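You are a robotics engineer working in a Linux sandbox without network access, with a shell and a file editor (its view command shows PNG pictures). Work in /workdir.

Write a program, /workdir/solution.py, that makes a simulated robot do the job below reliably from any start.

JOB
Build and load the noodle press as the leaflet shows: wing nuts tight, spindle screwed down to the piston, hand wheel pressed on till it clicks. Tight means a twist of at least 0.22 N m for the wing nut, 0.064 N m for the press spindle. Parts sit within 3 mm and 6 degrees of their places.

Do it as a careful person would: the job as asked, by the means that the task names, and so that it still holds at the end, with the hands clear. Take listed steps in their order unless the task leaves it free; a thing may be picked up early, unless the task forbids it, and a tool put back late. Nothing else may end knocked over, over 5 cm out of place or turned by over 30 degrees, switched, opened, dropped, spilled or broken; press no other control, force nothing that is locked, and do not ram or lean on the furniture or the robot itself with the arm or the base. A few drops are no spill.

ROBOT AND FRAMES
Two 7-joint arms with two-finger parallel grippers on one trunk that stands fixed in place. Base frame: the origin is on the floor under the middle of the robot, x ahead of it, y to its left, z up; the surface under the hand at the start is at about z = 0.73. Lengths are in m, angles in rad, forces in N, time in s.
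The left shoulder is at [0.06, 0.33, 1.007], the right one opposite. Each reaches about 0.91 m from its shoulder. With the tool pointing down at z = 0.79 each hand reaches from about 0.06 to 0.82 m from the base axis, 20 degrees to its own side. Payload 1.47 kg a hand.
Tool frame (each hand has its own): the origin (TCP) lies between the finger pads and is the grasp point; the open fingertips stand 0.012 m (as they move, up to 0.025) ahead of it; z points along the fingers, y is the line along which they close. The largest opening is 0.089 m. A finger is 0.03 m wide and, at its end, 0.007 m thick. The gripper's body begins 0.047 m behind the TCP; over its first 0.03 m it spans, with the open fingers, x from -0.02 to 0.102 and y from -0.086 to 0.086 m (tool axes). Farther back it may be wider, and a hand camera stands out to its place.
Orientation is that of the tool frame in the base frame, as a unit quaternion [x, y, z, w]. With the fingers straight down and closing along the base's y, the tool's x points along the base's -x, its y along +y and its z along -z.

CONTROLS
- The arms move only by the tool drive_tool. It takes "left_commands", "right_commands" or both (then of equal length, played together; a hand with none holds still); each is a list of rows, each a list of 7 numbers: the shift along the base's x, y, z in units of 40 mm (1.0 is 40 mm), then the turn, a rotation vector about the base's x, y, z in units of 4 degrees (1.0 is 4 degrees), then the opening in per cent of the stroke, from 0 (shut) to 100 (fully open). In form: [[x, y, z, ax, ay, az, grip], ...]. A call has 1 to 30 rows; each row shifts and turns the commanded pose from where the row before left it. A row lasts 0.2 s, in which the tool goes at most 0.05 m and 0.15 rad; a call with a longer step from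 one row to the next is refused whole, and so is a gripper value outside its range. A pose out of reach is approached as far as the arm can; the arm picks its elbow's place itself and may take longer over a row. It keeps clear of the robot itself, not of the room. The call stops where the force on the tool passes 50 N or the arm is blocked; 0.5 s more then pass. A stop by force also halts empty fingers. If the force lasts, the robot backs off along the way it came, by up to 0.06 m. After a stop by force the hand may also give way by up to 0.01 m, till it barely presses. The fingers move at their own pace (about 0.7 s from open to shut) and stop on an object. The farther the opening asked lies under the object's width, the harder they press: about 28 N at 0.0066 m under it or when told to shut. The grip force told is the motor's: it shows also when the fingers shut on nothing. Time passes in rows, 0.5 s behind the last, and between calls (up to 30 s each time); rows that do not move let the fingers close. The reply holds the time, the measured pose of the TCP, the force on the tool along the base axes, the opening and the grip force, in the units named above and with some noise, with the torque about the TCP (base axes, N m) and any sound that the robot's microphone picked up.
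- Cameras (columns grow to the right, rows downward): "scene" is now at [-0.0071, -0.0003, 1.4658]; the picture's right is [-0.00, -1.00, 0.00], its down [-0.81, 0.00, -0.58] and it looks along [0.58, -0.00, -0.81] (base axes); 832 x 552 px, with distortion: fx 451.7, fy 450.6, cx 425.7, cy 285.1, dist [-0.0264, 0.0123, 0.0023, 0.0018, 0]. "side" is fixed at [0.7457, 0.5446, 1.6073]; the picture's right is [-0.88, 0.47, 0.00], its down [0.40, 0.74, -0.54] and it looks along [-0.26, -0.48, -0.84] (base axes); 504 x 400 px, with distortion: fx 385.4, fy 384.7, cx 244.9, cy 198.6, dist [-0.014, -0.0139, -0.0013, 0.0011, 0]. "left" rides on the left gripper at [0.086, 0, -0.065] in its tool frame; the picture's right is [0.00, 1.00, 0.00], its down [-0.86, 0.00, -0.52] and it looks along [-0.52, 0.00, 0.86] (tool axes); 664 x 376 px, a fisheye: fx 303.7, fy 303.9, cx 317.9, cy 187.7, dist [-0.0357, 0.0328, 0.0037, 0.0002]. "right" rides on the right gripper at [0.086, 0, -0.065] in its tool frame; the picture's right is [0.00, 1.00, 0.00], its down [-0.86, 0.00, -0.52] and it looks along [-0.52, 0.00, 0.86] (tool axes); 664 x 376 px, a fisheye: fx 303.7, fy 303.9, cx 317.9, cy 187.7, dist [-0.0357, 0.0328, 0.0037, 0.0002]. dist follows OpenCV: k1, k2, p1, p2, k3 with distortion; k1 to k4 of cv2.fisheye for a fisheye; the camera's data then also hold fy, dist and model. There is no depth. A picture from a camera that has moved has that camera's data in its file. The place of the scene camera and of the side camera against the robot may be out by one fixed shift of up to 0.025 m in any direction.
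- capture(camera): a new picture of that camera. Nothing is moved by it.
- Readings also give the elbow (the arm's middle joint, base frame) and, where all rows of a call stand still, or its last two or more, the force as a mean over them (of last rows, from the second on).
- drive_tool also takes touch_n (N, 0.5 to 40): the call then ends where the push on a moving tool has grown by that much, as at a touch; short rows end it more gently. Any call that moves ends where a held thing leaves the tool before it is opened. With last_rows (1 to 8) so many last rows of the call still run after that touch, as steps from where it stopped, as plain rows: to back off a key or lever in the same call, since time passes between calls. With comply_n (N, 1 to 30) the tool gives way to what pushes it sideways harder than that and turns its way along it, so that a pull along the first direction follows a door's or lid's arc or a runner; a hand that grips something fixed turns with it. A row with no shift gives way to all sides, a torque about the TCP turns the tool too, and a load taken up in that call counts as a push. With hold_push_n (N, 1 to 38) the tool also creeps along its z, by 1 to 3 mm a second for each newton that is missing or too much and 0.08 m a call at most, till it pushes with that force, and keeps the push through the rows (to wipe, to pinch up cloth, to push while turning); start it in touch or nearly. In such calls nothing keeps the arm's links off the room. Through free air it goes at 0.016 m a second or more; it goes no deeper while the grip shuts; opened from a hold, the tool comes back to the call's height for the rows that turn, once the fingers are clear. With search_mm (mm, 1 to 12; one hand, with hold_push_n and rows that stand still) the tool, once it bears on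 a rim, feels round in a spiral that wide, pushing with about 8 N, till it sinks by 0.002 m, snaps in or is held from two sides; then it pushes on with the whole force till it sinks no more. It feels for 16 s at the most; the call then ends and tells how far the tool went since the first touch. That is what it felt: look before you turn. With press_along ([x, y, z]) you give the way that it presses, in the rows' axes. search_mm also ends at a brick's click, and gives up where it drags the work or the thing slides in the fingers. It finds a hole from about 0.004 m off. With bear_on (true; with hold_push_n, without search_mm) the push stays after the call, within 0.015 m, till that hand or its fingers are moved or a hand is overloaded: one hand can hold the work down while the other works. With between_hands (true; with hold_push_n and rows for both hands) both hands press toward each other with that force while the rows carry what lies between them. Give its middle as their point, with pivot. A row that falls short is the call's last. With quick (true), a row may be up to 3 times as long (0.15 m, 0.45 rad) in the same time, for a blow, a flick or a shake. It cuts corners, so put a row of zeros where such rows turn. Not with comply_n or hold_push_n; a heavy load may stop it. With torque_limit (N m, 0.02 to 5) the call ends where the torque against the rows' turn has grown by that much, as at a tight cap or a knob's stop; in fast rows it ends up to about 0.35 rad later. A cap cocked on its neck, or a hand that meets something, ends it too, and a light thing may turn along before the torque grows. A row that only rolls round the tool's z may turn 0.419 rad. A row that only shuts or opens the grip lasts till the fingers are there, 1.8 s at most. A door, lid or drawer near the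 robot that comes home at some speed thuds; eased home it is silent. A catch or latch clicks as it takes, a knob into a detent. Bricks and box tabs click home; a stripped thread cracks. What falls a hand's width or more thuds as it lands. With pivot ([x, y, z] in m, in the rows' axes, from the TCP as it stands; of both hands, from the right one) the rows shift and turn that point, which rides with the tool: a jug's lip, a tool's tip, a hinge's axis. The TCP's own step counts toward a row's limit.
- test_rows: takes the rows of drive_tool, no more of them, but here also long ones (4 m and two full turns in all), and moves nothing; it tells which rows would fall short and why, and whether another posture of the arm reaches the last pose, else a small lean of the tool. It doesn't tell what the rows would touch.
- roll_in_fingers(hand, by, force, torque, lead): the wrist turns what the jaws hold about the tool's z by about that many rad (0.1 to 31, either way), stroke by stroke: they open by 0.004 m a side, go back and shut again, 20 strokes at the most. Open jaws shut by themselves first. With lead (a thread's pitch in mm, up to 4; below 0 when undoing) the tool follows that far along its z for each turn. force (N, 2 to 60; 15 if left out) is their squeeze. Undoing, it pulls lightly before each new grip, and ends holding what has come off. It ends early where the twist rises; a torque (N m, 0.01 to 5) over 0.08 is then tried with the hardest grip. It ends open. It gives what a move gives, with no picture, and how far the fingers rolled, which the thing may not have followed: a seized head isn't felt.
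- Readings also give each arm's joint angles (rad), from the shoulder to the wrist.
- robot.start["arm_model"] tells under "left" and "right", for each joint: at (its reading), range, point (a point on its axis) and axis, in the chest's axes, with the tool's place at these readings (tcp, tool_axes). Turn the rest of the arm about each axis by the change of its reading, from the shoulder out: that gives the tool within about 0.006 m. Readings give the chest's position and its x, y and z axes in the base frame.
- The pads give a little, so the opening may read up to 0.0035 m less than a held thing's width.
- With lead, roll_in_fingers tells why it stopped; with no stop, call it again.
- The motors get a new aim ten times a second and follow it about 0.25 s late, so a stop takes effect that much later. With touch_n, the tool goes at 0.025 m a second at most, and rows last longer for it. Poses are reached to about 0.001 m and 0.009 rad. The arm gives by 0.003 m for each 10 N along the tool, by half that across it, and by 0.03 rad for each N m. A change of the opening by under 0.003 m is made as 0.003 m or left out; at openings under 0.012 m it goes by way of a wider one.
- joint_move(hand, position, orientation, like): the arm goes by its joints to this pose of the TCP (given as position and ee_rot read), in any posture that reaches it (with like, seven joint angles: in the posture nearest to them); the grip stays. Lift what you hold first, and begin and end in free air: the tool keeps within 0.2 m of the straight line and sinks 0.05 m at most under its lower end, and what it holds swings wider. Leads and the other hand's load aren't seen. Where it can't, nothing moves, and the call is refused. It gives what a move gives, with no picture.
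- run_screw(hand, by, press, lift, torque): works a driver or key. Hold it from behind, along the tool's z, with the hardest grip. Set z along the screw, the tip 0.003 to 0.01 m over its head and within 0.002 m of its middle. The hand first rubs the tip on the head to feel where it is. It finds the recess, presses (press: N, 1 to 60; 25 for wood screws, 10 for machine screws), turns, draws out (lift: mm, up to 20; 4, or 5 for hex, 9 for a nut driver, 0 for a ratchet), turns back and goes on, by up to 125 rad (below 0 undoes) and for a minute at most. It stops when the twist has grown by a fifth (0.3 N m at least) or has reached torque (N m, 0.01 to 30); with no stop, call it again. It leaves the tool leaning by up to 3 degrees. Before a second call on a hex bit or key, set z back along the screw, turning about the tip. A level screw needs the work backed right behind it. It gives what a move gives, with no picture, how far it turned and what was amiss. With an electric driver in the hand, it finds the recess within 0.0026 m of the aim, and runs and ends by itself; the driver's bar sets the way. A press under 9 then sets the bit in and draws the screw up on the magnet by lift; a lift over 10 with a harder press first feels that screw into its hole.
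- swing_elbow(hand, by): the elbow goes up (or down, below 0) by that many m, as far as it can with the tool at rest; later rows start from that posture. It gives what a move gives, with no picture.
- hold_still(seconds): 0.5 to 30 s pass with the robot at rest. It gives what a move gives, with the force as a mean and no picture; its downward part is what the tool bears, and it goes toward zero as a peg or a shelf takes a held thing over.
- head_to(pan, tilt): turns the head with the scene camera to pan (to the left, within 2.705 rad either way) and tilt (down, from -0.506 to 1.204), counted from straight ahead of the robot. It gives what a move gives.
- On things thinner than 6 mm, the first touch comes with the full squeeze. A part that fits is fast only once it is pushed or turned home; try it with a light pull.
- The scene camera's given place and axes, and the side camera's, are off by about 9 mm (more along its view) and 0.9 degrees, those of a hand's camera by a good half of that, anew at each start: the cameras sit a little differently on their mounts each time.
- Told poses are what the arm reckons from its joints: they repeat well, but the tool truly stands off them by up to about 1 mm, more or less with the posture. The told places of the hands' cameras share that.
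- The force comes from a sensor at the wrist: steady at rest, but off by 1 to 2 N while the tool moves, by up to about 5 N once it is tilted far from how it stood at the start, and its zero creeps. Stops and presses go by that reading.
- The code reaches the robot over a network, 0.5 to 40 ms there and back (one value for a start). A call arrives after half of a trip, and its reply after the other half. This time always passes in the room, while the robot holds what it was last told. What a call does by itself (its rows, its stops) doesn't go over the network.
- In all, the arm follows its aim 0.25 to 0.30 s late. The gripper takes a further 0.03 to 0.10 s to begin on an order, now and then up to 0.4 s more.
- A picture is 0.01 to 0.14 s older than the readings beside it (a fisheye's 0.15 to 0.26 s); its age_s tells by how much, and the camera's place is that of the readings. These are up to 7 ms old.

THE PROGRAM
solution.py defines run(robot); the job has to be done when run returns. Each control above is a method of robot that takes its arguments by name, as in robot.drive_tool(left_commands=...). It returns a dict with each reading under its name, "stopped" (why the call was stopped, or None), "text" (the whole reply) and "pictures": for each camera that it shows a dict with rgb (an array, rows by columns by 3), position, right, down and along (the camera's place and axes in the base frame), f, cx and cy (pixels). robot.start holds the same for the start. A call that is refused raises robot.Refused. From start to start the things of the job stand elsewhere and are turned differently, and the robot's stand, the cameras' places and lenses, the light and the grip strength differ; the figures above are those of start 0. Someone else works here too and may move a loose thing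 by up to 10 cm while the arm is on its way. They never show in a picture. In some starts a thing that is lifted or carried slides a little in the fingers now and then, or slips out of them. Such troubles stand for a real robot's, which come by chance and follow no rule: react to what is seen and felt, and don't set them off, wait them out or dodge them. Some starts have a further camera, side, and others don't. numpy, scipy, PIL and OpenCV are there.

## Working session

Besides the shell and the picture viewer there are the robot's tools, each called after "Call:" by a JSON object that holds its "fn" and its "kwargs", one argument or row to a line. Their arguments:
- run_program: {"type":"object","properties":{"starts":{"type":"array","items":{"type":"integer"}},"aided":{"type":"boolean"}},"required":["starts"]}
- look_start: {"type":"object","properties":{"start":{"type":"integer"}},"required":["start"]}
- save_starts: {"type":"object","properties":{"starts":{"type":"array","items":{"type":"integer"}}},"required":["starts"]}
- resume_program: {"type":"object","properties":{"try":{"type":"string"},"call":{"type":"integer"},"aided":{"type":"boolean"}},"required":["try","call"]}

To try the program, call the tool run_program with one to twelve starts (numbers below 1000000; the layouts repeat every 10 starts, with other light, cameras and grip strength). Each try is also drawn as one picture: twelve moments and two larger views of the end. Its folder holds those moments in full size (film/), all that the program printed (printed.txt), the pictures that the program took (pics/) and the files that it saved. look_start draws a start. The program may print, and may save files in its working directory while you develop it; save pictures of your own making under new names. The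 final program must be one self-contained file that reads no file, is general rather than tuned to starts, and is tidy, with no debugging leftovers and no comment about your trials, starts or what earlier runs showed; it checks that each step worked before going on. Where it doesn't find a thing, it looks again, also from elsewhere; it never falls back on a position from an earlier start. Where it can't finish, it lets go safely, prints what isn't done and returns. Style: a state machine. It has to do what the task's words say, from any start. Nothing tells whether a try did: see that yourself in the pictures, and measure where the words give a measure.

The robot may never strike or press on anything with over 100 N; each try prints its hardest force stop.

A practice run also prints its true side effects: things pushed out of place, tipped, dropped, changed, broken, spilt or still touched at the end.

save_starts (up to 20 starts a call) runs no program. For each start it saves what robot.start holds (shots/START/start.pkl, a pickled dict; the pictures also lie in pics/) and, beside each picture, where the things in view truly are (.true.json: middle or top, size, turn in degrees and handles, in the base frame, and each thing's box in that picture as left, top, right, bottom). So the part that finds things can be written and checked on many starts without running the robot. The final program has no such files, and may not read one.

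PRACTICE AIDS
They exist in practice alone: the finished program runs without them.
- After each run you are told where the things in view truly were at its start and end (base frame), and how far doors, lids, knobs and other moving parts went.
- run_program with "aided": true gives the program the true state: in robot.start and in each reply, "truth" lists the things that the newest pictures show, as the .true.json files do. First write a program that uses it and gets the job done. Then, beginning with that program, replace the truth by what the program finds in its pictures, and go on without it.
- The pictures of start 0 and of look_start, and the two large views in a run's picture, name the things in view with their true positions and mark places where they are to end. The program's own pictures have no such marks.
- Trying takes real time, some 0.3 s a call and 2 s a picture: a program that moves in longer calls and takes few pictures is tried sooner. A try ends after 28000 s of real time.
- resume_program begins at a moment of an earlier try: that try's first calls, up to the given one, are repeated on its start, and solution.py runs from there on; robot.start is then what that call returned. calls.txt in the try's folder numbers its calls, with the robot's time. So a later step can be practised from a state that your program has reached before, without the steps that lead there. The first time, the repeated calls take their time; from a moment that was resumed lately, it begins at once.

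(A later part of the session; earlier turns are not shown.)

```bash
cd /workdir && wc -l src/* && cat build.sh && cat src/00_head* src/10_geometry* src/20_parts*
```

```text
    13 src/00_head.py
   236 src/10_geometry.py
   140 src/20_parts.py
   192 src/30_view.py
    66 src/40_mount.py
   240 src/50_find.py
   176 src/60_arm.py
   320 src/70_plan.py
    60 src/80_steps.py
   121 src/85_bench.py
   469 src/90_job.py
  2033 total
#!/bin/bash
# build.sh final  |  build.sh "python settings" [experiment.py]
cd /workdir
if [ "$1" = final ]; then cat src/*.py > solution.py; else
{ cat src/*.py; echo; echo "STOP=99; TMAX=9999; PRELOAD=None; SKIP=(); RESUME=None; EXPERIMENT=None; STATES='survey choose approach take carry align insert release check recover search give_up finish screw tighten press loosen wipe divert'.split()"; echo "$1"; cat devtail.py; [ -n "$2" ] && cat "$2"; } > solution.py; fi
python3 -c "import ast;ast.parse(open('solution.py').read())"
"""Builds and loads the noodle press as its leaflet shows."""

import contextlib
import functools
import itertools
from dataclasses import dataclass, field, replace

import cv2
import numpy as np
from scipy.optimize import least_squares
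from scipy.spatial import cKDTree
from scipy.spatial.transform import Rotation

# ---------------------------------------------------------------- geometry

UP = np.array([0.0, 0.0, 1.0])
SKIN_STEP = 0.004
EDGE_STEP = 0.003
GRAZE = 0.0003
RANDOM = np.random.default_rng(0)


def frame(position=(0, 0, 0), rotation=None):
    pose = np.eye(4)
    pose[:3, 3] = position
    if rotation is not None:
        pose[:3, :3] = rotation
    return pose


def turn(axes, *degrees):
    return frame(rotation=Rotation.from_euler(axes, np.squeeze(degrees), degrees=True).as_matrix())


def standing(x, y, z, yaw=0.0):
    return frame((x, y, z)) @ turn("z", yaw)


def carry(pose, points):
    return np.asarray(points) @ pose[:3, :3].T + pose[:3, 3]


def shifted(pose, shift):
    return frame(shift) @ pose


def twisted(pose, twist):
    """The pose shifted by twist[:3] and turned about its own origin by twist[3:]."""
    return frame(pose[:3, 3] + twist[:3], Rotation.from_rotvec(twist[3:]).as_matrix() @ pose[:3, :3])


def yaw_of(pose):
    """Heading of the x axis in degrees, taken from the y axis so that a lean does not disturb it."""
    return np.degrees(np.arctan2(-pose[0, 1], pose[1, 1]))


def tilt_of(pose):
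    return np.degrees(np.arccos(np.clip(pose[2, 2], -1, 1)))


def gap(a, b):
    return float(np.linalg.norm(a[:3, 3] - b[:3, 3]))


def wrapped(degrees, period=360.0):
    return (degrees + period / 2) % period - period / 2


def spaced(low, high, step):
    return np.linspace(low, high, max(2, int(np.ceil(abs(high - low) / step)) + 1))


def grid(*axes):
    return np.stack(np.meshgrid(*axes, indexing="ij"), -1).reshape(-1, len(axes))


def noise(*size):
    return RANDOM.standard_normal(size)


def segment(a, b):
    """Points inside the line from a to b, each with the line's direction."""
    a, b = np.asarray(a, float), np.asarray(b, float)
    length = np.linalg.norm(b - a)
    count = max(1, int(length / EDGE_STEP))
    along = (np.arange(count)[:, None] + 0.5) / count
    return np.hstack([a + along * (b - a), np.tile((b - a) / length, (count, 1))])


class Tube:
    """An upright cylinder with an optional bore."""

    def __init__(self, colour, outer, inner, low, high, x=0.0, y=0.0, drawn=True):
        self.colour, self.outer, self.inner, self.low, self.high = colour, outer, inner, low, high
        self.centre, self.drawn = np.array([x, y, 0.0]), drawn

    def circle(self, radius, z, step):
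        count = max(16, int(2 * np.pi * radius / step))
        angle = np.arange(count) * 2 * np.pi / count
        cos, sin = np.cos(angle), np.sin(angle)
        return np.column_stack([self.centre[0] + radius * cos, self.centre[1] + radius * sin, z + 0 * cos,
                                -sin, cos, 0 * cos])

    def edges(self):
        radii = [self.outer, self.inner] if self.inner else [self.outer]
        return np.vstack([self.circle(r, z, EDGE_STEP) for r in radii for z in (self.low, self.high)])

    def patches(self):
        """Small convex pieces that make up the solid, each by its corners."""
        rims = np.stack([self.circle(r, z, np.inf)[:, :3] for r in (self.outer, self.inner) for z in (self.low, self.high)], 1)
        return np.hstack([rims, np.roll(rims, 1, 0)])

    def outline(self, eye):
        away = eye[:2] - self.centre[:2]
        distance = np.linalg.norm(away)
        if distance < 1.5 * self.outer:
            return []
        angles = np.arctan2(away[1], away[0]) + np.arccos(self.outer / distance) * np.array([-1, 1])
        feet = [self.centre + self.outer * np.array([np.cos(a), np.sin(a), 0]) for a in angles]
        return [segment(foot + self.low * UP, foot + self.high * UP) for foot in feet]

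    def skin(self):
        walls = [(r, z) for r in (self.outer, self.inner) if r for z in spaced(self.low, self.high, SKIN_STEP)]
        ends = [(r, z) for r in spaced(self.inner, self.outer, SKIN_STEP) for z in (self.low, self.high)]
        return np.vstack([self.circle(r, z, SKIN_STEP)[:, :3] for r, z in sorted(set(walls + ends))])

    def distance(self, points):
        """How far the points are at least outside the solid; below zero inside it."""
        radius = np.linalg.norm(points[:, :2] - self.centre[:2], axis=1)
        bore = self.inner - radius if self.inner else radius - self.outer
        return np.max([radius - self.outer, bore, self.low - points[:, 2], points[:, 2] - self.high], 0)

    def blocks(self, start, ray):
        start = start - self.centre
        a = (ray[:, :2] ** 2).sum(1) + 1e-12
        b = (start[:, :2] * ray[:, :2]).sum(1)
        c = (start[:, :2] ** 2).sum(1)

        def within(radius):
            root = np.sqrt(np.maximum(b * b - a * (c - radius * radius), 0))
            return (-b - root) / a, (-b + root) / a

        ends = (np.array([[self.low + GRAZE], [self.high - GRAZE]]) - start[:, 2]) / (ray[:, 2] + 1e-12)
        enter, leave = within(self.outer - GRAZE)
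        enter = np.maximum(np.maximum(enter, ends.min(0)), 0)
        leave = np.minimum(np.minimum(leave, ends.max(0)), 1)
        if not self.inner:
            return leave > enter
        bore_in, bore_out = within(self.inner + GRAZE)
        return (leave > enter) & ((enter < bore_in) | (leave > bore_out))


class Prism:
    """A convex outline in the x-z plane, drawn out along y."""

    def __init__(self, colour, corners, y_low, y_high, drawn=True):
        self.colour, self.drawn = colour, drawn
        self.sides = (min(y_low, y_high), max(y_low, y_high))
        self.corners = np.array(corners, float)
        self.spans = list(zip(self.corners, np.roll(self.corners, -1, 0)))
        planes = [[0, -1, 0, self.sides[0]], [0, 1, 0, -self.sides[1]]]
        for a, b in self.spans:
            normal = np.array([b[1] - a[1], a[0] - b[0]]) / np.linalg.norm(b - a)
            normal *= np.sign(normal @ (a - self.corners.mean(0)))
            planes.append([normal[0], 0, normal[1], -normal @ a])
        self.planes = np.array(planes)
        self.vertices = np.array([(x, y, z) for x, z in corners for y in self.sides])

    def edges(self):
        lines = [segment((a[0], y, a[1]), (b[0], y, b[1])) for a, b in self.spans for y in self.sides]
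        return np.vstack(lines + [segment((x, self.sides[0], z), (x, self.sides[1], z)) for x, z in self.corners])

    def patches(self):
        return self.edges()[None, :, :3]

    def outline(self, eye):
        return []

    def skin(self):
        low, high = self.corners.min(0), self.corners.max(0)
        ends = grid(spaced(low[0], high[0], SKIN_STEP), self.sides, spaced(low[1], high[1], SKIN_STEP))
        rim = np.vstack([a + spaced(0, 1, SKIN_STEP / np.linalg.norm(b - a))[1:, None] * (b - a) for a, b in self.spans])
        walls = [np.insert(rim, 1, y, axis=1) for y in spaced(*self.sides, SKIN_STEP)[1:-1]]
        return np.vstack([ends[self.distance(ends) < 1e-6], *walls])

    def distance(self, points):
        return (self.planes[:, :3] @ points.T + self.planes[:, 3:]).max(0)

    def blocks(self, start, ray):
        speed = ray @ self.planes[:, :3].T + 1e-12
        cross = -(start @ self.planes[:, :3].T + self.planes[:, 3] + GRAZE) / speed
        return np.where(speed > 0, cross, 1).min(1) > np.where(speed < 0, cross, 0).max(1)


def box(colour, xs, ys, zs, drawn=True):
    return Prism(colour, [(xs[0], zs[0]), (xs[1], zs[0]), (xs[1], zs[1]), (xs[0], zs[1])], *ys, drawn)


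class Shape:
    """A rigid union of solids, with the edges that a camera can see on it and points all over its surface."""

    def __init__(self, *solids):
        self.solids = solids
        skins = [solid.skin() for solid in solids]
        skins = [skin[~self.buried(skin, solid, -1e-4)] for solid, skin in zip(solids, skins)]
        self.skin = np.vstack(skins)
        self.colours = np.concatenate([[solid.colour] * len(skin) for solid, skin in zip(solids, skins)])
        self.low, self.high = self.skin.min(0), self.skin.max(0)
        self.middle = (self.low + self.high) / 2
        self.radius = np.linalg.norm(self.skin - self.middle, axis=1).max()
        self.round = all(isinstance(solid, Tube) for solid in solids)

    def fixed_edges(self):
        return np.vstack([self.exposed(solid, solid.edges()) for solid in self.solids if solid.drawn])

    def halo(self):
        """Points in the air close around the shape."""
        points = grid(*[spaced(low - 0.007, high + 0.007, 0.003) for low, high in zip(self.low, self.high)])
        return points[self.holds(points, 0.007) & ~self.holds(points, 0.003)]

    def buried(self, points, own, margin):
        return np.any([np.zeros(len(points), bool)] + [s.distance(points) < margin for s in self.solids if s is not own], 0)

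    def exposed(self, solid, edges):
        return edges[~self.buried(edges[:, :3], solid, 1e-4)]

    def edges(self, eye):
        outlines = [self.exposed(s, line) for s in self.solids if s.drawn for line in s.outline(eye)]
        return np.vstack([self.fixed_edges, *outlines])

    def holds(self, points, margin=0.0):
        return self.buried(points, None, margin)

    def hides(self, pose, points, eye):
        """Which of the points this shape, standing at the pose, hides from the eye."""
        rays = eye - points
        to_middle = carry(pose, self.middle) - points
        along = np.clip((to_middle * rays).sum(1) / (rays * rays).sum(1), 0, 1)
        near = np.linalg.norm(to_middle - along[:, None] * rays, axis=1) < self.radius
        if near.any():
            start, ray = carry(np.linalg.inv(pose), points[near]), rays[near] @ pose[:3, :3]
            near[near] = np.any([solid.blocks(start, ray) for solid in self.solids], 0)
        return near


# ---------------------------------------------------------------- the parts and the hand

TABLE = 0.730
PLATE = 0.014
RING_TOP = PLATE + 0.004
ROD_X, ROD_Y, ROD_TOP = 0.095, 0.013, 0.176
DIE_X, DIE_Y = 0.0885, -0.0315
EYE = 0.012
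RIB = 0.024
SIDES = (-1, 1)


def die(colour):
    return Shape(Tube(colour, 0.026, 0.0213, 0.012, 0.024), Tube(colour, 0.0205, 0.017, 0, 0.0119),
                 Tube(colour, 0.017, 0, 0, 0.004, drawn=False))


def cross_piece(outer, inner, height):
    """The yoke or the bridge: a middle ring with a bar and an eye on either side."""
    bars = [box("steel", (side * (outer - 0.004), side * 0.086), (-0.0105, 0.0105), (0, EYE)) for side in SIDES]
    eyes = [Tube("steel", 0.0147, 0.005, 0, EYE, x=side * ROD_X) for side in SIDES]
    return Shape(Tube("steel", outer, inner, 0, height), *bars, *eyes)


def wing(side):
    corners = [(0.008, 0.001), (0.020, 0.009), (0.021, 0.0215), (0.012, 0.0215), (0.008, 0.010)]
    return Prism("brass", [(side * x, z) for x, z in corners], -0.002, 0.002)


SHAPES = {
    "base": Shape(Tube("green", 0.0425, 0.0395, PLATE, RING_TOP - 0.001, y=ROD_Y),
                  box("green", (-0.125, 0.125), (-0.065, 0.065), (0, PLATE - 0.002)),
                  box("green", (-0.123, 0.123), (-0.063, 0.063), (0.001, PLATE), drawn=False),
                  *[Tube("green", 0.0252, 0.022, PLATE, RING_TOP, side * DIE_X, DIE_Y) for side in SIDES],
                  *[Tube("chrome", 0.004, 0, PLATE, ROD_TOP, side * ROD_X, ROD_Y) for side in SIDES]),
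    "rod": Shape(Tube("chrome", 0.004, 0, PLATE, ROD_TOP)),
    "stand": Shape(Tube("beech", 0.018, 0.0067, 0.012, 0.041, x=0.045),
                   box("beech", (-0.085, 0.085), (-0.035, 0.035), (0, 0.012)),
                   box("beech", (-0.046, -0.034), (-0.028, 0.028), (0.012, RIB))),
    "bowl": Shape(Tube("blue", 0.045, 0.042, 0.026, 0.029), Tube("white", 0.043, 0.040, 0.016, 0.0259, drawn=False),
                  Tube("white", 0.040, 0.037, 0.003, 0.016, drawn=False), Tube("white", 0.037, 0, 0, 0.003, drawn=False)),
    "sieve": Shape(Tube("bamboo", 0.0295, 0.0265, 0, 0.038), Tube("bamboo", 0.0264, 0, 0.001, 0.003, drawn=False)),
    "short pillar": Shape(Tube("walnut", 0.0123, 0.005, 0, 0.050)),
    "long pillar": Shape(Tube("walnut", 0.0123, 0.005, 0, 0.070)),
    "yoke": cross_piece(0.0293, 0.0217, EYE),
    "bridge": cross_piece(0.016, 0.0065, 0.020),
    "brass die": die("brass"),
    "copper die": die("copper"),
    "black die": die("black"),
    "seal": Shape(Tube("red", 0.020, 0.017, 0, 0.004)),
    "barrel": Shape(Tube("brass", 0.020, 0.0173, 0, 0.050)),
    "dough": Shape(Tube("white", 0.016, 0, 0.003, 0.045), Tube("white", 0.013, 0, 0, 0.048)),
    "piston": Shape(Tube("walnut", 0.0165, 0, 0, 0.024)),
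    "wing nut": Shape(Tube("brass", 0.009, 0.0043, 0, 0.010), wing(-1), wing(1)),
    "spindle": Shape(Tube("chrome", 0.014, 0, 0.0521, 0.064), Tube("chrome", 0.005, 0, 0, 0.016),
                     Tube("chrome", 0.006, 0, 0.016, 0.052), Tube("chrome", 0.0048, 0, 0.0641, 0.075)),
    "wheel": Shape(Tube("red", 0.0288, 0.022, 0.002, 0.0118), Tube("red", 0.0268, 0.024, 0.012, 0.014),
                   Tube("red", 0.011, 0.006, 0, 0.014), Tube("red", 0.0218, 0.0112, 0.001, 0.008, drawn=False)),
    "leaflet": Shape(Prism("white", [(0, 0), (0.165, 0), (0.165, 0.286)], -0.212, 0.212)),
}

# Brightness, red over green and green over blue of each material, as logarithms against the table's: middle and spread.
TINTS = {
    "table": ((-0.2, 0.01, 0.02), (0.5, 0.05, 0.09)),
    "side table": ((-0.3, -0.40, -0.10), (0.5, 0.10, 0.10)),
    "brass": ((-0.70, 0.15, 0.65), (0.6, 0.12, 0.28)),
    "copper": ((-0.90, 0.52, 0.23), (0.6, 0.18, 0.20)),
    "black": ((-1.20, -0.10, -0.26), (0.6, 0.08, 0.12)),
    "steel": ((-0.25, -0.10, -0.24), (0.6, 0.05, 0.08)),
    "chrome": ((-0.35, -0.08, -0.17), (0.6, 0.05, 0.09)),
    "white": ((0.00, -0.07, -0.17), (0.4, 0.04, 0.06)),
    "blue": ((-0.30, -0.11, -0.33), (0.5, 0.06, 0.12)),
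    "walnut": ((-0.65, 0.24, 0.13), (0.5, 0.08, 0.12)),
    "red": ((-0.85, 0.75, -0.08), (0.5, 0.30, 0.18)),
    "bamboo": ((-0.70, 0.08, 0.16), (0.4, 0.05, 0.10)),
    "beech": ((-0.30, 0.14, 0.10), (0.4, 0.07, 0.10)),
    "green": ((-0.90, -0.32, -0.14), (0.5, 0.08, 0.10)),
}


def likeness(tint, colour):
    middle, spread = TINTS[colour]
    return np.exp((tint - np.float32(middle)) ** 2 @ (-0.5 / np.float32(spread) ** 2))


@dataclass(eq=False)
class Thing:
    kind: str
    pose: np.ndarray
    score: float = 0.0
    missing: bool = False

    @property
    def shape(self):
        return SHAPES[self.kind]

    @property
    def middle(self):
        return carry(self.pose, self.shape.middle)

    @property
    def skin(self):
        return carry(self.pose, self.shape.skin)

    def holds(self, points, margin=0.0):
        return self.shape.holds(carry(np.linalg.inv(self.pose), points), margin)


FULL_OPENING = 0.089
FINGERS = [4, 5, 8, 9]
PAD_SETBACK = 0.0015


def fingertip(opening):
    """How far the fingertips stand ahead of the TCP: the fingers swing on links."""
    return np.sqrt(0.055 ** 2 - (opening / 2 - 0.009) ** 2) - 0.0296


@functools.cache
def hand_shape(opening_mm):
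    half, tip = opening_mm / 2000, fingertip(opening_mm / 1000)
    knuckle = np.interp(half, (0, 0.0155, 0.029, 0.0445), (0.055, 0.068, 0.077, 0.087))
    solids = [Prism("dark", [(-0.022, -0.047), (0.022, -0.047), (0.038, -0.14), (0.038, -0.17), (-0.038, -0.17),
                             (-0.038, -0.14)], -0.053, 0.053),
              box("dark", (-0.058, -0.028), (-0.018, 0.018), (-0.135, -0.087)),
              Prism("dark", [(0.076, -0.076), (0.098, -0.063), (0.113, -0.088), (0.091, -0.101)], -0.014, 0.014),
              Prism("dark", [(0.036, -0.116), (0.082, -0.089), (0.088, -0.098), (0.038, -0.129)], -0.006, 0.006)]
    for side in SIDES:
        solids += [box("dark", (-0.015, 0.015), (side * half, side * (half + 0.007)), (tip - 0.008, tip)),
                   box("dark", (-0.016, 0.016), (side * half, side * (half + 0.013)), (tip - 0.045, tip - 0.008)),
                   box("dark", (-0.015, 0.015), (side * half, side * (half + 0.026)), (tip - 0.066, tip - 0.042)),
                   box("dark", (-0.009, 0.009), (side * (half + 0.02), side * knuckle), (tip - 0.092, tip - 0.056))]
    return Shape(*solids)


@functools.cache
def finger_shape(opening_mm):
    return Shape(*hand_shape(opening_mm).solids[4:])
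```

```bash
cd /workdir && cat src/80_steps* src/85_bench*
```

```text
# ---------------------------------------------------------------- the leaflet's steps

@dataclass(frozen=True)
class Step:
    """One part to put in place. In the frame of the part that receives it: its place, and the height of the mouth.
    It may be let slide so far, and be aimed by so much play toward the press's axis.
    A part with a catch stops that high over its place and is screwed or pressed from there.
    The push is that with which it feels for the mouth."""
    kind: str
    receiver: str
    place: tuple
    mouth: float
    slide: float = 0.0
    play: float = 0.0
    catch: float = 0.0
    push: float = 3.5


def leaflet_steps():
    tip, yoke = ROD_TOP + 0.003, PLATE + 0.050
    bridge = yoke + EYE + 0.070

    def on_rods(kind, z, **more):
        return [Step(kind, "base", (side * ROD_X, ROD_Y, z), tip, **more) for side in SIDES]

    return [Step("bowl", "base", (0, ROD_Y, PLATE), RING_TOP),
            Step("copper die", "base", (-DIE_X, DIE_Y, PLATE), RING_TOP),
            Step("black die", "base", (DIE_X, DIE_Y, PLATE), RING_TOP),
            Step("sieve", "bowl", (0, 0, 0.005), 0.012, play=0.003),
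            *on_rods("short pillar", PLATE, slide=0.06),
            Step("yoke", "base", (0, ROD_Y, yoke), tip, slide=0.01),
            Step("brass die", "yoke", (0, 0, 0), EYE, slide=0.003, play=0.0004),
            Step("seal", "brass die", (0, 0, 0.012), 0.024, slide=0.014, play=0.0004),
            Step("barrel", "brass die", (0, 0, 0.016), 0.024, play=0.0004),
            Step("dough", "barrel", (0, 0, -0.012), 0.050, slide=0.04, play=0.0004),
            Step("piston", "barrel", (0, 0, 0.036), 0.050, slide=0.01, play=0.0004),
            *on_rods("long pillar", yoke + EYE, slide=0.02),
            Step("bridge", "base", (0, ROD_Y, bridge), tip),
            *on_rods("wing nut", bridge + EYE, catch=0.008),
            Step("spindle", "bridge", (0, 0, -0.006), 0.020, catch=0.008),
            Step("wheel", "spindle", (0, 0, 0.064), 0.075, catch=0.004, push=8.0)]


@dataclass(frozen=True)
class Thread:
    """How a part is screwed home. In degrees: the whole turn, that of a stroke and that of a row. The height of the
    fingertips over the part's place, and the opening that clears it. The twists at which it bears and is tight."""
    whole: float
    stroke: float
    pace: float
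    tips: float
    clear: float
    bearing: float
    tight: float


THREADS = {"wing nut": Thread(2100, 180, 22, 0.0045, 0.056, 0.15, 0.42),
           "spindle": Thread(1400, 270, 12, 0.0510, 0.044, 0.09, 0.16)}


# ---------------------------------------------------------------- what is known of the table

STOCK = {"base": 1, "stand": 1, "yoke": 1, "bridge": 1, "bowl": 1, "sieve": 1, "brass die": 1, "copper die": 1,
         "black die": 1, "wheel": 1, "seal": 1, "barrel": 1, "long pillar": 2, "short pillar": 2, "piston": 1,
         "dough": 1, "wing nut": 2, "spindle": 1}


def upright(thing, z):
    return standing(*thing.middle[:2], z, yaw_of(thing.pose))


class Bench:
    """The things of the job, those of them that are built into the press, and points on all other things."""

    def __init__(self):
        self.things, self.built, self.clutter = [], [], np.zeros((0, 3))

    def named(self, kind):
        return next((thing for thing in self.built + self.things if thing.kind == kind), None)

    def loose(self, kind):
        return [thing for thing in self.things if thing.kind == kind and thing not in self.built and not thing.missing]

    def besides(self, thing):
        return [other for other in self.things if other is not thing]

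    def obstacles(self, without=None):
        return Obstacles(np.vstack([np.zeros((1, 3)), *(other.skin for other in self.besides(without))]))

    def planner(self, thing):
        return Planner(thing, self.besides(thing), self.clutter)

    def burden(self, thing):
        """A loose part that lies on the thing, or else the thing itself."""
        lifted = thing.skin + 0.012 * UP
        return next((other for kind in PATCHES for other in self.loose(kind)
                     if other is not thing and other.holds(lifted, 0.001).any()), thing)

    def place(self, step):
        """Where the step's part is to stand."""
        base = self.named("base").pose
        spot = carry(self.named(step.receiver).pose, step.place)
        inward = (carry(base, (0, ROD_Y, 0)) - spot) * (0.5, 0.5, 0)
        return standing(*(spot + inward * min(1, step.play / (np.linalg.norm(inward) + 1e-9))), yaw_of(base))

    def seat(self, step):
        place = self.place(step)
        turns = range(0, 360, 180 if step.kind in ("yoke", "bridge") else 15)
        poses = np.array([shifted(place, step.catch * UP) @ turn("z", yaw) for yaw in turns])
        return Seat(poses, place[2, 3] - step.place[2] + step.mouth, step.slide)

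    def offset(self, thing, step):
        """How far the thing is from the step's place: to the side, upward, and in tilt."""
        away, tilt = thing.middle - carry(self.place(step), thing.shape.middle), tilt_of(thing.pose)
        return np.linalg.norm(away[:2]), away[2], min(tilt, 180 - tilt) if thing.kind in REVERSIBLE else tilt

    def free_seats(self, thing):
        """Seats on the bare table, well within the reach of both hands; the best first."""
        others = self.obstacles(thing).sparse
        spots = grid(spaced(0.33, 0.62, 0.02), spaced(-0.34, 0.34, 0.02), [TABLE])
        free = cKDTree(np.vstack([others.points, self.clutter])[:, :2]).query(spots[:, :2])[0]
        far = np.linalg.norm(np.abs(spots) - SHOULDER * (1, -1, 1), axis=1)
        costs = np.maximum(far - 0.66, 0) + 0.1 * np.linalg.norm(spots - thing.middle, axis=1) - 2 * np.minimum(free, 0.11)
        resting = frame((0, 0, 0.005)) @ turn("y", 80) if thing.kind == "spindle" else np.eye(4)
        resting[:2, 3] -= carry(resting, thing.shape.middle)[:2]
        for _ in range(6):
            spot = spots[costs.argmin()]
            costs[np.linalg.norm(spots - spot, axis=1) < 0.07] = np.inf
            poses = np.array([standing(*spot, yaw) @ resting for yaw in range(0, 360, 15)])
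            poses = poses[others.distances(thing.shape, poses).min(1) > 0.02]
            if len(poses):
                yield Seat(poses, poses[0, 2, 3] + 0.002, 0.014, final=False, on_press=False)

    def move_press(self, pose):
        base = self.named("base")
        change = pose @ np.linalg.inv(base.pose)
        for thing in (base, *self.built):
            thing.pose = change @ thing.pose

    def sight_press(self, views, receiver, known):
        """Measures the base anew, with all that stands on it, and then the part that receives the next one."""
        seen = tracked(self.named("base"), views, known, 0.002)
        if seen.score < 0.6 * sure("base"):
            raise Trouble("the press is not where it was")
        self.move_press(seen.pose)
        if receiver != "base":
            seen = tracked(self.named(receiver), views, known, 0.002, SLIDING)
            if seen.score > 0.6 * sure(receiver):
                self.named(receiver).pose = seen.pose

    def take_stock(self, views, area):
        """Checks the loose things in the area against the views, and looks there for those that are missing."""
        for thing in self.things:
            inside = all(low < at < high for at, (low, high) in zip(thing.middle, area))
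            if inside and thing.kind != "leaflet" and thing not in self.built:
                self.check_on(thing, views)
        chart = Chart(views, area)
        for kind, count in STOCK.items():
            known = [thing for thing in self.things if not thing.missing]
            for new in find(kind, count - sum(thing.kind == kind for thing in known), chart, known):
                lost = [thing for thing in self.things if thing.kind == kind and thing.missing]
                self.update(min(lost, key=lambda thing: gap(thing.pose, new.pose)), new) if lost else self.things.append(new)

    def check_on(self, thing, views):
        known = [other for other in self.things if not other.missing]
        seen = fitted(thing, views, known, 0.003)
        if seen.score < 0.5 and thing.kind in PATCHES:
            seen = max(seen, fitted(thing, views, known, 0.008, FREE), key=lambda fit: fit.score + 0.05 * (fit is seen))
        thing.missing = True
        if seen.score > sure(thing.kind):
            self.update(thing, seen)

    def update(self, thing, seen):
        if thing.kind == "base":
            self.move_press(seen.pose)
        thing.pose, thing.missing = seen.pose, False
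        for floor in (TABLE, TABLE + PLATE):
            if tilt_of(thing.pose) < 4 and abs(thing.pose[2, 3] - floor) < 0.003:
                thing.pose = upright(thing, floor)
```

```bash
cd /workdir && cat src/90_job*
```

```text
# ---------------------------------------------------------------- the job

# For the left hand, mirrored for the right one: x, y, heading and lean.
LOOKOUTS = [(0.40, 0.22, -160, -10), (0.45, 0.0, -160, -10), (0.62, 0.02, -170, 0), (0.66, 0.28, -150, 0),
            (0.60, 0.15, -90, 0), (0.68, 0.02, -20, -30), (0.72, 0.28, 0, -30), (0.42, 0.22, 0, -25),
            (0.55, 0.32, 80, 0), (0.60, 0.50, 80, 0)]
LOOKOUT_HEIGHT = 0.98
PARKING = (0.30, 0.50, 1.10)
OFFSETS = grid(spaced(-0.004, 0.004, 0.0004), spaced(-0.004, 0.004, 0.0004), [0.0])
PROBES = 14
WOUND_UP = 135
PATIENCE = 12


def lookouts(arm, place, rolls):
    """Tool poses from which the camera sees the place from several sides."""
    over = pointing((min(place[0], 0.74), place[1], max(LOOKOUT_HEIGHT, place[2] + 0.09)), 0)
    return [arm.drawn_in(arm.with_roll(over, roll) @ frame((0.05, 0, 0))) for roll in rolls]


def likely_near(offset, spread):
    """A weight for each of the offsets at which a part is tried on its seat."""
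    return 1 / (1 + ((OFFSETS - offset)[:, :2] ** 2).sum(1) / spread ** 2) ** 2


def after_miss(offset, cue):
    """How a try that stood on the rim changes these weights: the mouth is not there, but rather where the cue points."""
    away = (OFFSETS - offset)[:, :2]
    distance = np.linalg.norm(away, axis=1) + 1e-9
    return (1 - 0.95 * np.exp(-0.5 * (distance / 0.00045) ** 2)) * np.exp(np.clip(away @ cue[:2] / distance, -2, 2))


class Job:
    """A state machine: each state is a method that returns the next one."""

    def __init__(self, robot):
        self.robot = robot
        self.arms = [Arm(robot, "left", 1), Arm(robot, "right", -1)]
        self.bench, self.steps = Bench(), leaflet_steps()
        self.plan, self.views = None, []
        self.held, self.sighted = None, None
        self.begin_step()

    def begin_step(self):
        self.tries, self.shunned, self.turned, self.fastened = 0, [], 0.0, False

    def run(self, state=None):
        state = state or self.survey
        while state:
            try:
                state = state()
            except (Trouble, self.robot.Refused) as trouble:
                print(f"{self.step.kind}: {trouble}")
                self.tries += 1
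                state = self.recover if self.tries < PATIENCE + 4 else self.give_up

    # The step at hand

    @property
    def remaining(self):
        return self.steps[len(self.bench.built):]

    @property
    def step(self):
        return (self.remaining or self.steps[-1:])[0]

    @property
    def in_hand(self):
        """The part that is held, at the pose that it has now."""
        return replace(self.plan.thing, pose=self.plan.arm.pose @ self.held)

    @property
    def way_home(self):
        """The state that completes this step once its part is in the seat."""
        return {"wing nut": self.screw, "spindle": self.screw, "wheel": self.press, "seal": self.wipe}.get(self.step.kind, self.release)

    def sits(self, thing):
        aside, above, tilt = self.bench.offset(thing, self.step)
        return np.hypot(aside, above) < 0.003 and tilt < 5 and (self.fastened or not self.step.catch)

    def mounted(self, thing):
        """Whether the thing is on its thread or pin, so that it must not be lifted."""
        aside, above, tilt = self.bench.offset(thing, self.step)
        return thing.kind == self.step.kind and self.step.catch and aside < 0.005 and tilt < 12 and -0.006 < above < self.step.catch + 0.004

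    # Moving about

    def travel(self, arm, goal):
        load = (self.plan.thing.shape, self.held) if self.held is not None and arm is self.plan.arm else None
        opening = arm.width if load else max(arm.width, arm.opening)
        arm.follow(route(arm, arm.aim, goal, self.bench.obstacles(self.plan.thing if load else None), opening, load))

    def park(self, arm):
        parking = pointing(np.multiply(PARKING, (1, arm.side, 1)), 30 * arm.side)
        if gap(arm.aim, parking) > 0.02:
            self.travel(arm, parking)
        if arm.elbow_drift > 0.35:
            arm.raise_elbow()

    def make_room_for(self, arm):
        for other in self.arms:
            if other is not arm or arm.elbow_drift > 0.7:
                self.park(other)

    def looks_from(self, arm, tools):
        self.make_room_for(arm)
        arm.opening, views = FULL_OPENING, []
        for tool in tools:
            self.travel(arm, tool)
            views.append(arm.look())
        return views

    # Finding and planning

    def survey(self):
        """Looks the table over with both hands, learns how their cameras sit and finds every part."""
        views, bench = [], self.bench
        for arm in self.arms:
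            own = self.looks_from(arm, [pointing((x, y * arm.side, LOOKOUT_HEIGHT), heading * arm.side, lean)
                                        for x, y, heading, lean in LOOKOUTS])
            correction = mount_error(own)
            arm.mount = arm.mount @ correction
            for view in own:
                view.pose = view.pose @ correction
            views += own
        bench.things = bench.things or [find_leaflet(views)]
        bench.take_stock(views, WORK_AREA)
        bench.clutter = find_clutter(views, bench.things)
        return self.choose

    def search(self):
        """Looks from all sides at the place where the part was last."""
        thing = self.plan.thing
        arm = min(self.arms, key=lambda arm: np.linalg.norm(arm.shoulder - thing.middle))
        views = self.looks_from(arm, lookouts(arm, thing.middle, range(-125, 126, 50)))
        self.bench.take_stock(views, [(at - 0.16, at + 0.16) for at in thing.middle[:2]])
        return self.survey if thing.missing else self.choose

    def choose(self):
        """Ticks the step off if its part sits. Else plans a move: to the seat, or first to where a better grasp can be had."""
        self.plan, bench, step = None, self.bench, self.step
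        if not self.remaining:
            return self.finish
        if self.tries >= PATIENCE:
            return self.give_up
        if not (bench.loose(step.kind) and bench.loose("base")):
            raise Trouble("the part is not to be seen")
        seat = bench.seat(step)
        thing = min(bench.loose(step.kind), key=lambda thing: gap(thing.pose, seat.poses[0]))
        if self.sits(thing):
            thing.pose = upright(thing, bench.place(step)[2, 3])
            bench.built.append(thing)
            self.begin_step()
            return self.choose
        self.tries += 1
        planner = bench.planner(bench.burden(thing))
        seats = [seat] * (planner.thing is thing)
        if not self.mounted(thing):
            seats = itertools.chain(seats, [replace(seat, final=False)] * (planner.thing.kind == step.kind == "spindle"),
                                    bench.free_seats(planner.thing))
        self.plan = next(filter(None, (planner.plan(self.arms, seat, self.shunned) for seat in seats)), None)
        if not self.plan:
            raise Trouble("no grasp reaches the part")
        return self.approach

    # Taking a part

    def approach(self):
        """Brings the open hand near the part and looks whether it still stands there."""
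        plan, arm = self.plan, self.plan.arm
        self.make_room_for(arm)
        arm.opening, self.views = plan.take.opening, []
        self.travel(arm, backed_off(plan.take.part @ plan.grasp.pose, HOVER))
        self.sight_part(0.005)
        return self.take

    def sight_part(self, reach):
        """Looks at the part and carries the planned grasp over to where it is seen; gives the tool's pose."""
        plan, thing, known = self.plan, self.plan.thing, self.bench.things
        self.views.append(plan.arm.look())
        for views in (self.views[-1:], self.views) if tilt_of(thing.pose) < 1 else (self.views,):
            seen = tracked(thing, views, known, reach)
            if seen.score > 0.8 * sure(thing.kind):
                plan.take.part = seen.pose @ np.linalg.inv(thing.pose) @ plan.take.part
                thing.pose = seen.pose
                return plan.take.part @ plan.grasp.pose
        raise Trouble("the part is no longer where it was")

    def take(self):
        """Puts the fingers around the part, measures it between them and shuts them."""
        plan, arm, grasp = self.plan, self.plan.arm, self.plan.grasp
        tool = backed_off(plan.take.part @ grasp.pose, 0.007 * grasp.by_wall)
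        arm.move(backed_off(tool, 0.045))
        if arm.feel(tool, 0.005):
            self.shunned.append((arm, grasp))
            raise Trouble("the hand met something on its way to the part")
        arm.follow([tool])
        tool = self.sight_part(0.003)
        if grasp.by_wall:
            arm.move(backed_off(tool, 0.006))
            arm.feel(backed_off(tool, -0.004), 0.0007, 2.5)
            if arm.pose[2, 3] > tool[2, 3] - 0.0009:
                arm.set_opening(0)
                arm.set_opening(plan.take.opening)
                arm.feel(backed_off(tool, -0.008), 0.0007, 4.0)
        elif gap(tool, arm.pose) > 0.001:
            arm.move(tool)
        arm.set_opening(grasp.shut)
        if not arm.grips(grasp):
            raise Trouble("the fingers did not shut on the part")
        self.held = np.linalg.inv(arm.pose) @ plan.take.part
        self.held[1, 3] = np.linalg.inv(grasp.pose)[1, 3]
        if self.mounted(plan.thing):
            arm.move(plumb((*plan.leave.part[:2, 3], arm.aim[2, 3]), arm.aim))
            return self.way_home
        self.sighted = self.sight_hold(arm.look(), self.held, 0.0015)
        if self.sighted.score > 0.3:
            self.held[1, 3] = self.sighted.pose[1, 3]
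        return self.carry

    def sight_hold(self, view, held, reach):
        """The part in the tool's frame, as the view shows it: it may have slid between the pads or swung about their middle."""
        plan, pose, across = self.plan, view.tool @ held, view.tool[:3, 1]
        pads = carry(view.tool, (0, 0, fingertip(plan.grasp.width) - 0.006))
        freedoms = np.array([[*across, 0, 0, 0], [*UP, 0, 0, 0], [*np.cross(across, pose[:3, 3] - pads), *across]])
        seen, score = fit(plan.thing.shape, pose, [view], freedoms, reach, held=True)
        return Thing(plan.thing.kind, np.linalg.inv(view.tool) @ seen, score)

    def check_hold(self, view):
        """Makes sure that the part is still held, and allows for what it has slid since it was last seen."""
        if not self.plan.arm.grips(self.plan.grasp):
            raise Trouble("the part has left the fingers")
        near, far = (self.sight_hold(view, self.sighted.pose, reach) for reach in (0.0015, 0.008))
        seen = far if far.score > near.score + 0.08 else near
        change = seen.pose @ np.linalg.inv(self.sighted.pose)
        if seen.score > 0.3 and np.linalg.norm(seen.skin - self.sighted.skin, axis=1).max() > 0.0025:
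            self.held, self.sighted = change @ self.held, seen
            if tilt_of(change) > 8 and self.plan.seat.final:
                raise Trouble("the part has swung in the fingers")

    # Putting it in place

    def carry(self):
        """Lifts the part and brings it over its seat, looking first from the side and then from straight above."""
        plan, arm = self.plan, self.plan.arm
        lifts = np.array([shifted(arm.aim, height * UP) for height in np.arange(0.035, 0.19, 0.01)])
        room = self.bench.obstacles(plan.thing).around(arm.aim[:3, 3]).distances(plan.thing.shape, lifts @ self.held).min(1)
        arm.move(arm.drawn_in(lifts[np.argmax(room > 0.008)]), 0.008)
        over = shifted(plan.leave.part, (plan.seat.mouth + 0.03 - plan.leave.part[2, 3]) * UP) @ np.linalg.inv(self.held)
        if plan.seat.final and plan.thing.kind in THREADS:
            over = arm.with_roll(over, WOUND_UP)
            plan.leave.part[:3, :3] = (over @ self.held)[:3, :3]
        aside = -0.03 * over[:3, 0] * (1, 1, 0) / np.linalg.norm(over[:2, 0])
        self.views = []
        for tool in [arm.drawn_in(shifted(over, aside + 0.015 * UP)), over] if plan.seat.on_press else [over]:
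            self.travel(arm, tool)
            self.views.append(arm.look())
        return self.align

    def align(self):
        """Measures how the part sits in the fingers and where its seat is, with the same camera."""
        plan = self.plan
        self.check_hold(self.views[-1])
        if plan.seat.on_press:
            for view in self.views:
                view.hide(Thing(plan.thing.kind, view.tool @ self.held))
            self.bench.sight_press(self.views, self.step.receiver, self.bench.besides(plan.thing))
            poses = self.bench.seat(self.step).poses
            plan.leave.part = poses[np.einsum("nij,ij->n", poses[:, :3, :3], plan.leave.part[:3, :3]).argmax()]
        return self.loosen if plan.grasp.by_wall and plan.seat.on_press else self.insert

    def loosen(self):
        """The seal clings to the inner finger: the outer one is opened clear of the die, and the inner one takes it in alone."""
        plan, arm = self.plan, self.plan.arm
        arm.move(shifted(plan.leave.part, (plan.seat.mouth + 0.003 - plan.leave.part[2, 3]) * UP) @ np.linalg.inv(self.held))
        width = arm.width
        arm.set_opening(width + 0.011)
        self.held[1, 3] += np.sign(self.held[1, 3]) * (arm.width - width) / 2
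        plan.leave.drop = 0.0
        return self.insert

    def insert(self):
        """Lowers the part by feel; where it stands on a rim, it is tried a little to the side, the way the rim pushes it."""
        plan, arm = self.plan, self.plan.arm
        rim = plan.seat.mouth - plan.leave.part[2, 3]
        enough = plan.leave.drop + np.clip(0.6 * (rim - plan.leave.drop), 0.002, 0.005)
        belief, unloaded, self.turned = likely_near(0, 0.0012), arm.force, 0.0
        for probe in range(PROBES):
            seated = plan.leave.part @ np.linalg.inv(self.held)
            aimed, level = shifted(seated, OFFSETS[belief.argmax()]), max(rim, plan.leave.drop) + 0.004
            arm.move(shifted(aimed, level * UP))
            above, unloaded = arm.pose, (unloaded + arm.force) / 2
            self.lower(aimed, level)
            reached, slid = (arm.pose - seated)[:3, 3], (arm.pose - above)[:3, 3]
            if reached[2] < enough or not plan.seat.on_press:
                return self.way_home if plan.seat.final else self.release
            if reached[2] < rim - 0.007:
                rim, belief = reached[2], likely_near(reached, 0.0008)
            belief = belief ** 0.85 * after_miss(reached, 2 * (arm.force - unloaded) + 600 * slid)
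            if probe % 4 == 3 and not plan.grasp.by_wall:
                self.check_hold(arm.look())
        arm.move(shifted(arm.aim, 0.02 * UP), 0.005)
        raise Trouble("the part does not go into its seat")

    def lower(self, seated, level):
        """Goes down from this level over the seat till something is felt, slowly at both ends of the way."""
        arm, last = self.plan.arm, self.plan.leave.drop or -0.003
        for height, step, push in ((max(level - 0.03, last), 0.001, self.step.push), (last + 0.007, 0.004, 6.0), (last, 0.001, 5.0)):
            if height < level and arm.feel(shifted(seated, height * UP), step, push):
                break
            level = min(level, height)

    def screw(self):
        """Turns the part down its thread stroke by stroke, with a light push, till it bears."""
        arm, thread = self.plan.arm, THREADS[self.step.kind]
        while self.turned < 2 * thread.whole:
            if arm.wrist_roll < 45 - WOUND_UP:
                self.regrip(thread)
            before = arm.wrist_roll
            stopped = arm.roll(before + WOUND_UP, thread.pace, 0.0015, torque_limit=thread.bearing)
            self.turned += before - arm.wrist_roll
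            if stopped and self.turned < 0.6 * thread.whole:
                raise Trouble("the thread binds before the part is down")
            if stopped:
                return self.tighten
        raise Trouble("the thread does not take")

    def regrip(self, thread):
        """Opens, turns back by a stroke and shuts again, at the height from which the part is driven home."""
        arm, grasp = self.plan.arm, self.plan.grasp
        height = self.bench.place(self.step)[2, 3] + thread.tips + fingertip(grasp.width)
        arm.set_opening(thread.clear)
        arm.roll(-thread.stroke, 22, arm.aim[2, 3] - height)
        arm.set_opening(0)
        if not arm.grips(grasp):
            raise Trouble("the part is not on its thread")

    def tighten(self):
        """Twists on in small steps till the wrist feels the twist that is wanted."""
        plan, arm, thread = self.plan, self.plan.arm, THREADS[self.step.kind]
        arm.set_opening(thread.clear)
        slack = arm.resting_twist()
        arm.set_opening(0)
        if arm.wrist_roll < 30 - WOUND_UP:
            self.regrip(thread)
        for _ in range(20):
            arm.roll(2.5, 2.5)
            if arm.torque[2] - slack > thread.tight and arm.resting_twist() - slack > 0.85 * thread.tight:
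                self.fastened, plan.leave.opening = True, thread.clear
                return self.release
        self.tries += 1
        return self.screw if self.tries < PATIENCE else self.recover

    def press(self):
        """Lets go of the wheel on its pin and presses on its hub with the shut fingers till it clicks."""
        plan, arm = self.plan, self.plan.arm
        plan.thing.pose, arm.sounds = self.in_hand.pose, ""
        arm.set_opening(plan.leave.opening)
        self.held, place = None, self.bench.place(self.step)
        on_hub = plumb(carry(place, (plan.thing.shape.high[2] + fingertip(0)) * UP), arm.aim)
        arm.move(backed_off(on_hub, 0.016))
        arm.set_opening(0)
        for push in (25, 31, 37):
            arm.feel(backed_off(on_hub, -0.04), 0.002, push)
            self.fastened = any(sound in arm.sounds for sound in ("snap", "click"))
            if self.fastened:
                break
        arm.move(backed_off(on_hub, 0.04), 0.008)
        if not self.fastened:
            raise Trouble("the wheel does not click")
        plan.thing.pose = place
        arm.set_opening(FULL_OPENING)
        return self.check

    def wipe(self):
        """Wipes the seal off the inner finger against the die's wall, till it is seen to lie in the die."""
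        plan, arm, thing = self.plan, self.plan.arm, self.plan.thing
        seated, opening = arm.aim, arm.opening
        thing.pose, self.held = self.bench.place(self.step), None
        for spread in (0.022, 0.025, 0.028):
            arm.set_opening(opening)
            if gap(arm.aim, seated) > 0.01:
                arm.move(backed_off(seated, 0.03))
                arm.feel(seated, 0.001)
            arm.set_opening(opening + spread)
            arm.set_opening(opening + 0.011)
            arm.move(backed_off(seated, 0.05), 0.008)
            if lines(thing, self.bench.named(self.step.receiver), arm.look()):
                return self.choose
        raise Trouble("the seal does not stay in the die")

    def release(self):
        """Lets go and draws the hand back."""
        plan, arm, thing = self.plan, self.plan.arm, self.plan.thing
        thing.pose = self.in_hand.pose
        if tilt_of(plan.leave.part) < 1:
            thing.pose = upright(thing, plan.leave.part[2, 3] - self.fastened * self.step.catch)
        arm.set_opening(plan.leave.opening)
        self.held = None
        arm.move(backed_off(arm.aim, 0.05), 0.008)
        return self.check

    def check(self):
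        """Looks whether the part stands where it was left; in doubt, from other sides too."""
        plan, arm, thing = self.plan, self.plan.arm, self.plan.thing
        views, slips = [arm.look()], range(0, 41, 10) if thing.kind == "wing nut" else [0]
        for tool in [*lookouts(arm, thing.middle, np.clip(arm.wrist_roll + np.array([0, -70, 70]), -140, 140)), None]:
            seen = max((tracked(replace(thing, pose=thing.pose @ turn("z", slip)), views, self.bench.things, 0.003)
                        for slip in slips), key=lambda fit: fit.score)
            if seen.score > sure(thing.kind) and (not plan.seat.final or self.sits(seen)):
                thing.pose = seen.pose
                return self.choose
            if tool is None:
                raise Trouble("the part is not seen where it was left")
            views += self.looks_from(arm, [tool])

    # When something has gone wrong, and at the end

    def recover(self):
        """Sets down what the hand still holds, or draws the empty hand back to look for the part."""
        if not self.plan:
            return self.survey if self.tries < PATIENCE else self.give_up
        plan, arm, thing = self.plan, self.plan.arm, self.plan.thing
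        if self.held is not None:
            thing.pose = self.in_hand.pose
            arm.set_opening(plan.grasp.shut)
            if plan.grasp.by_wall and arm.grips(plan.grasp):
                self.held[1, 3] = self.sighted.pose[1, 3]
                return self.carry
            if arm.grips(plan.grasp) and not self.mounted(thing):
                return self.divert
            if not self.mounted(thing):
                thing.pose = upright(thing, TABLE)
            self.held = None
        arm.set_opening(max(plan.take.opening, arm.opening))
        arm.move(arm.drawn_in(backed_off(arm.aim, 0.05)), 0.008)
        return self.search

    def divert(self):
        """Finds a free spot for the held part, from where it can be taken anew."""
        plan = self.plan
        planner, grasp = self.bench.planner(plan.thing), replace(plan.grasp, pose=np.linalg.inv(self.held))
        for seat in self.bench.free_seats(plan.thing):
            leave = planner.leaving(plan.arm, grasp, seat, planner.others.around(seat.poses[0, :3, 3]), 7.0)
            if leave.part is not None:
                plan.seat, plan.leave = seat, leave
                return self.carry
        raise Trouble("there is no spot to set the part down")

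    def give_up(self):
        """Lowers what is still held till it touches, lets go of it and tells what is left."""
        print("Not done:", ", ".join(step.kind for step in self.remaining))
        with contextlib.suppress(Trouble, self.robot.Refused):
            if self.held is not None:
                arm = self.plan.arm
                arm.feel(shifted(arm.aim, (TABLE - arm.aim[2, 3]) * UP), 0.003)
                arm.set_opening(arm.width + 0.02)
                self.held = None
                arm.move(backed_off(arm.aim, 0.05), 0.008)
        return self.finish

    def finish(self):
        for arm in self.arms:
            with contextlib.suppress(Trouble, self.robot.Refused):
                self.park(arm)


def run(robot):
    Job(robot).run()
```

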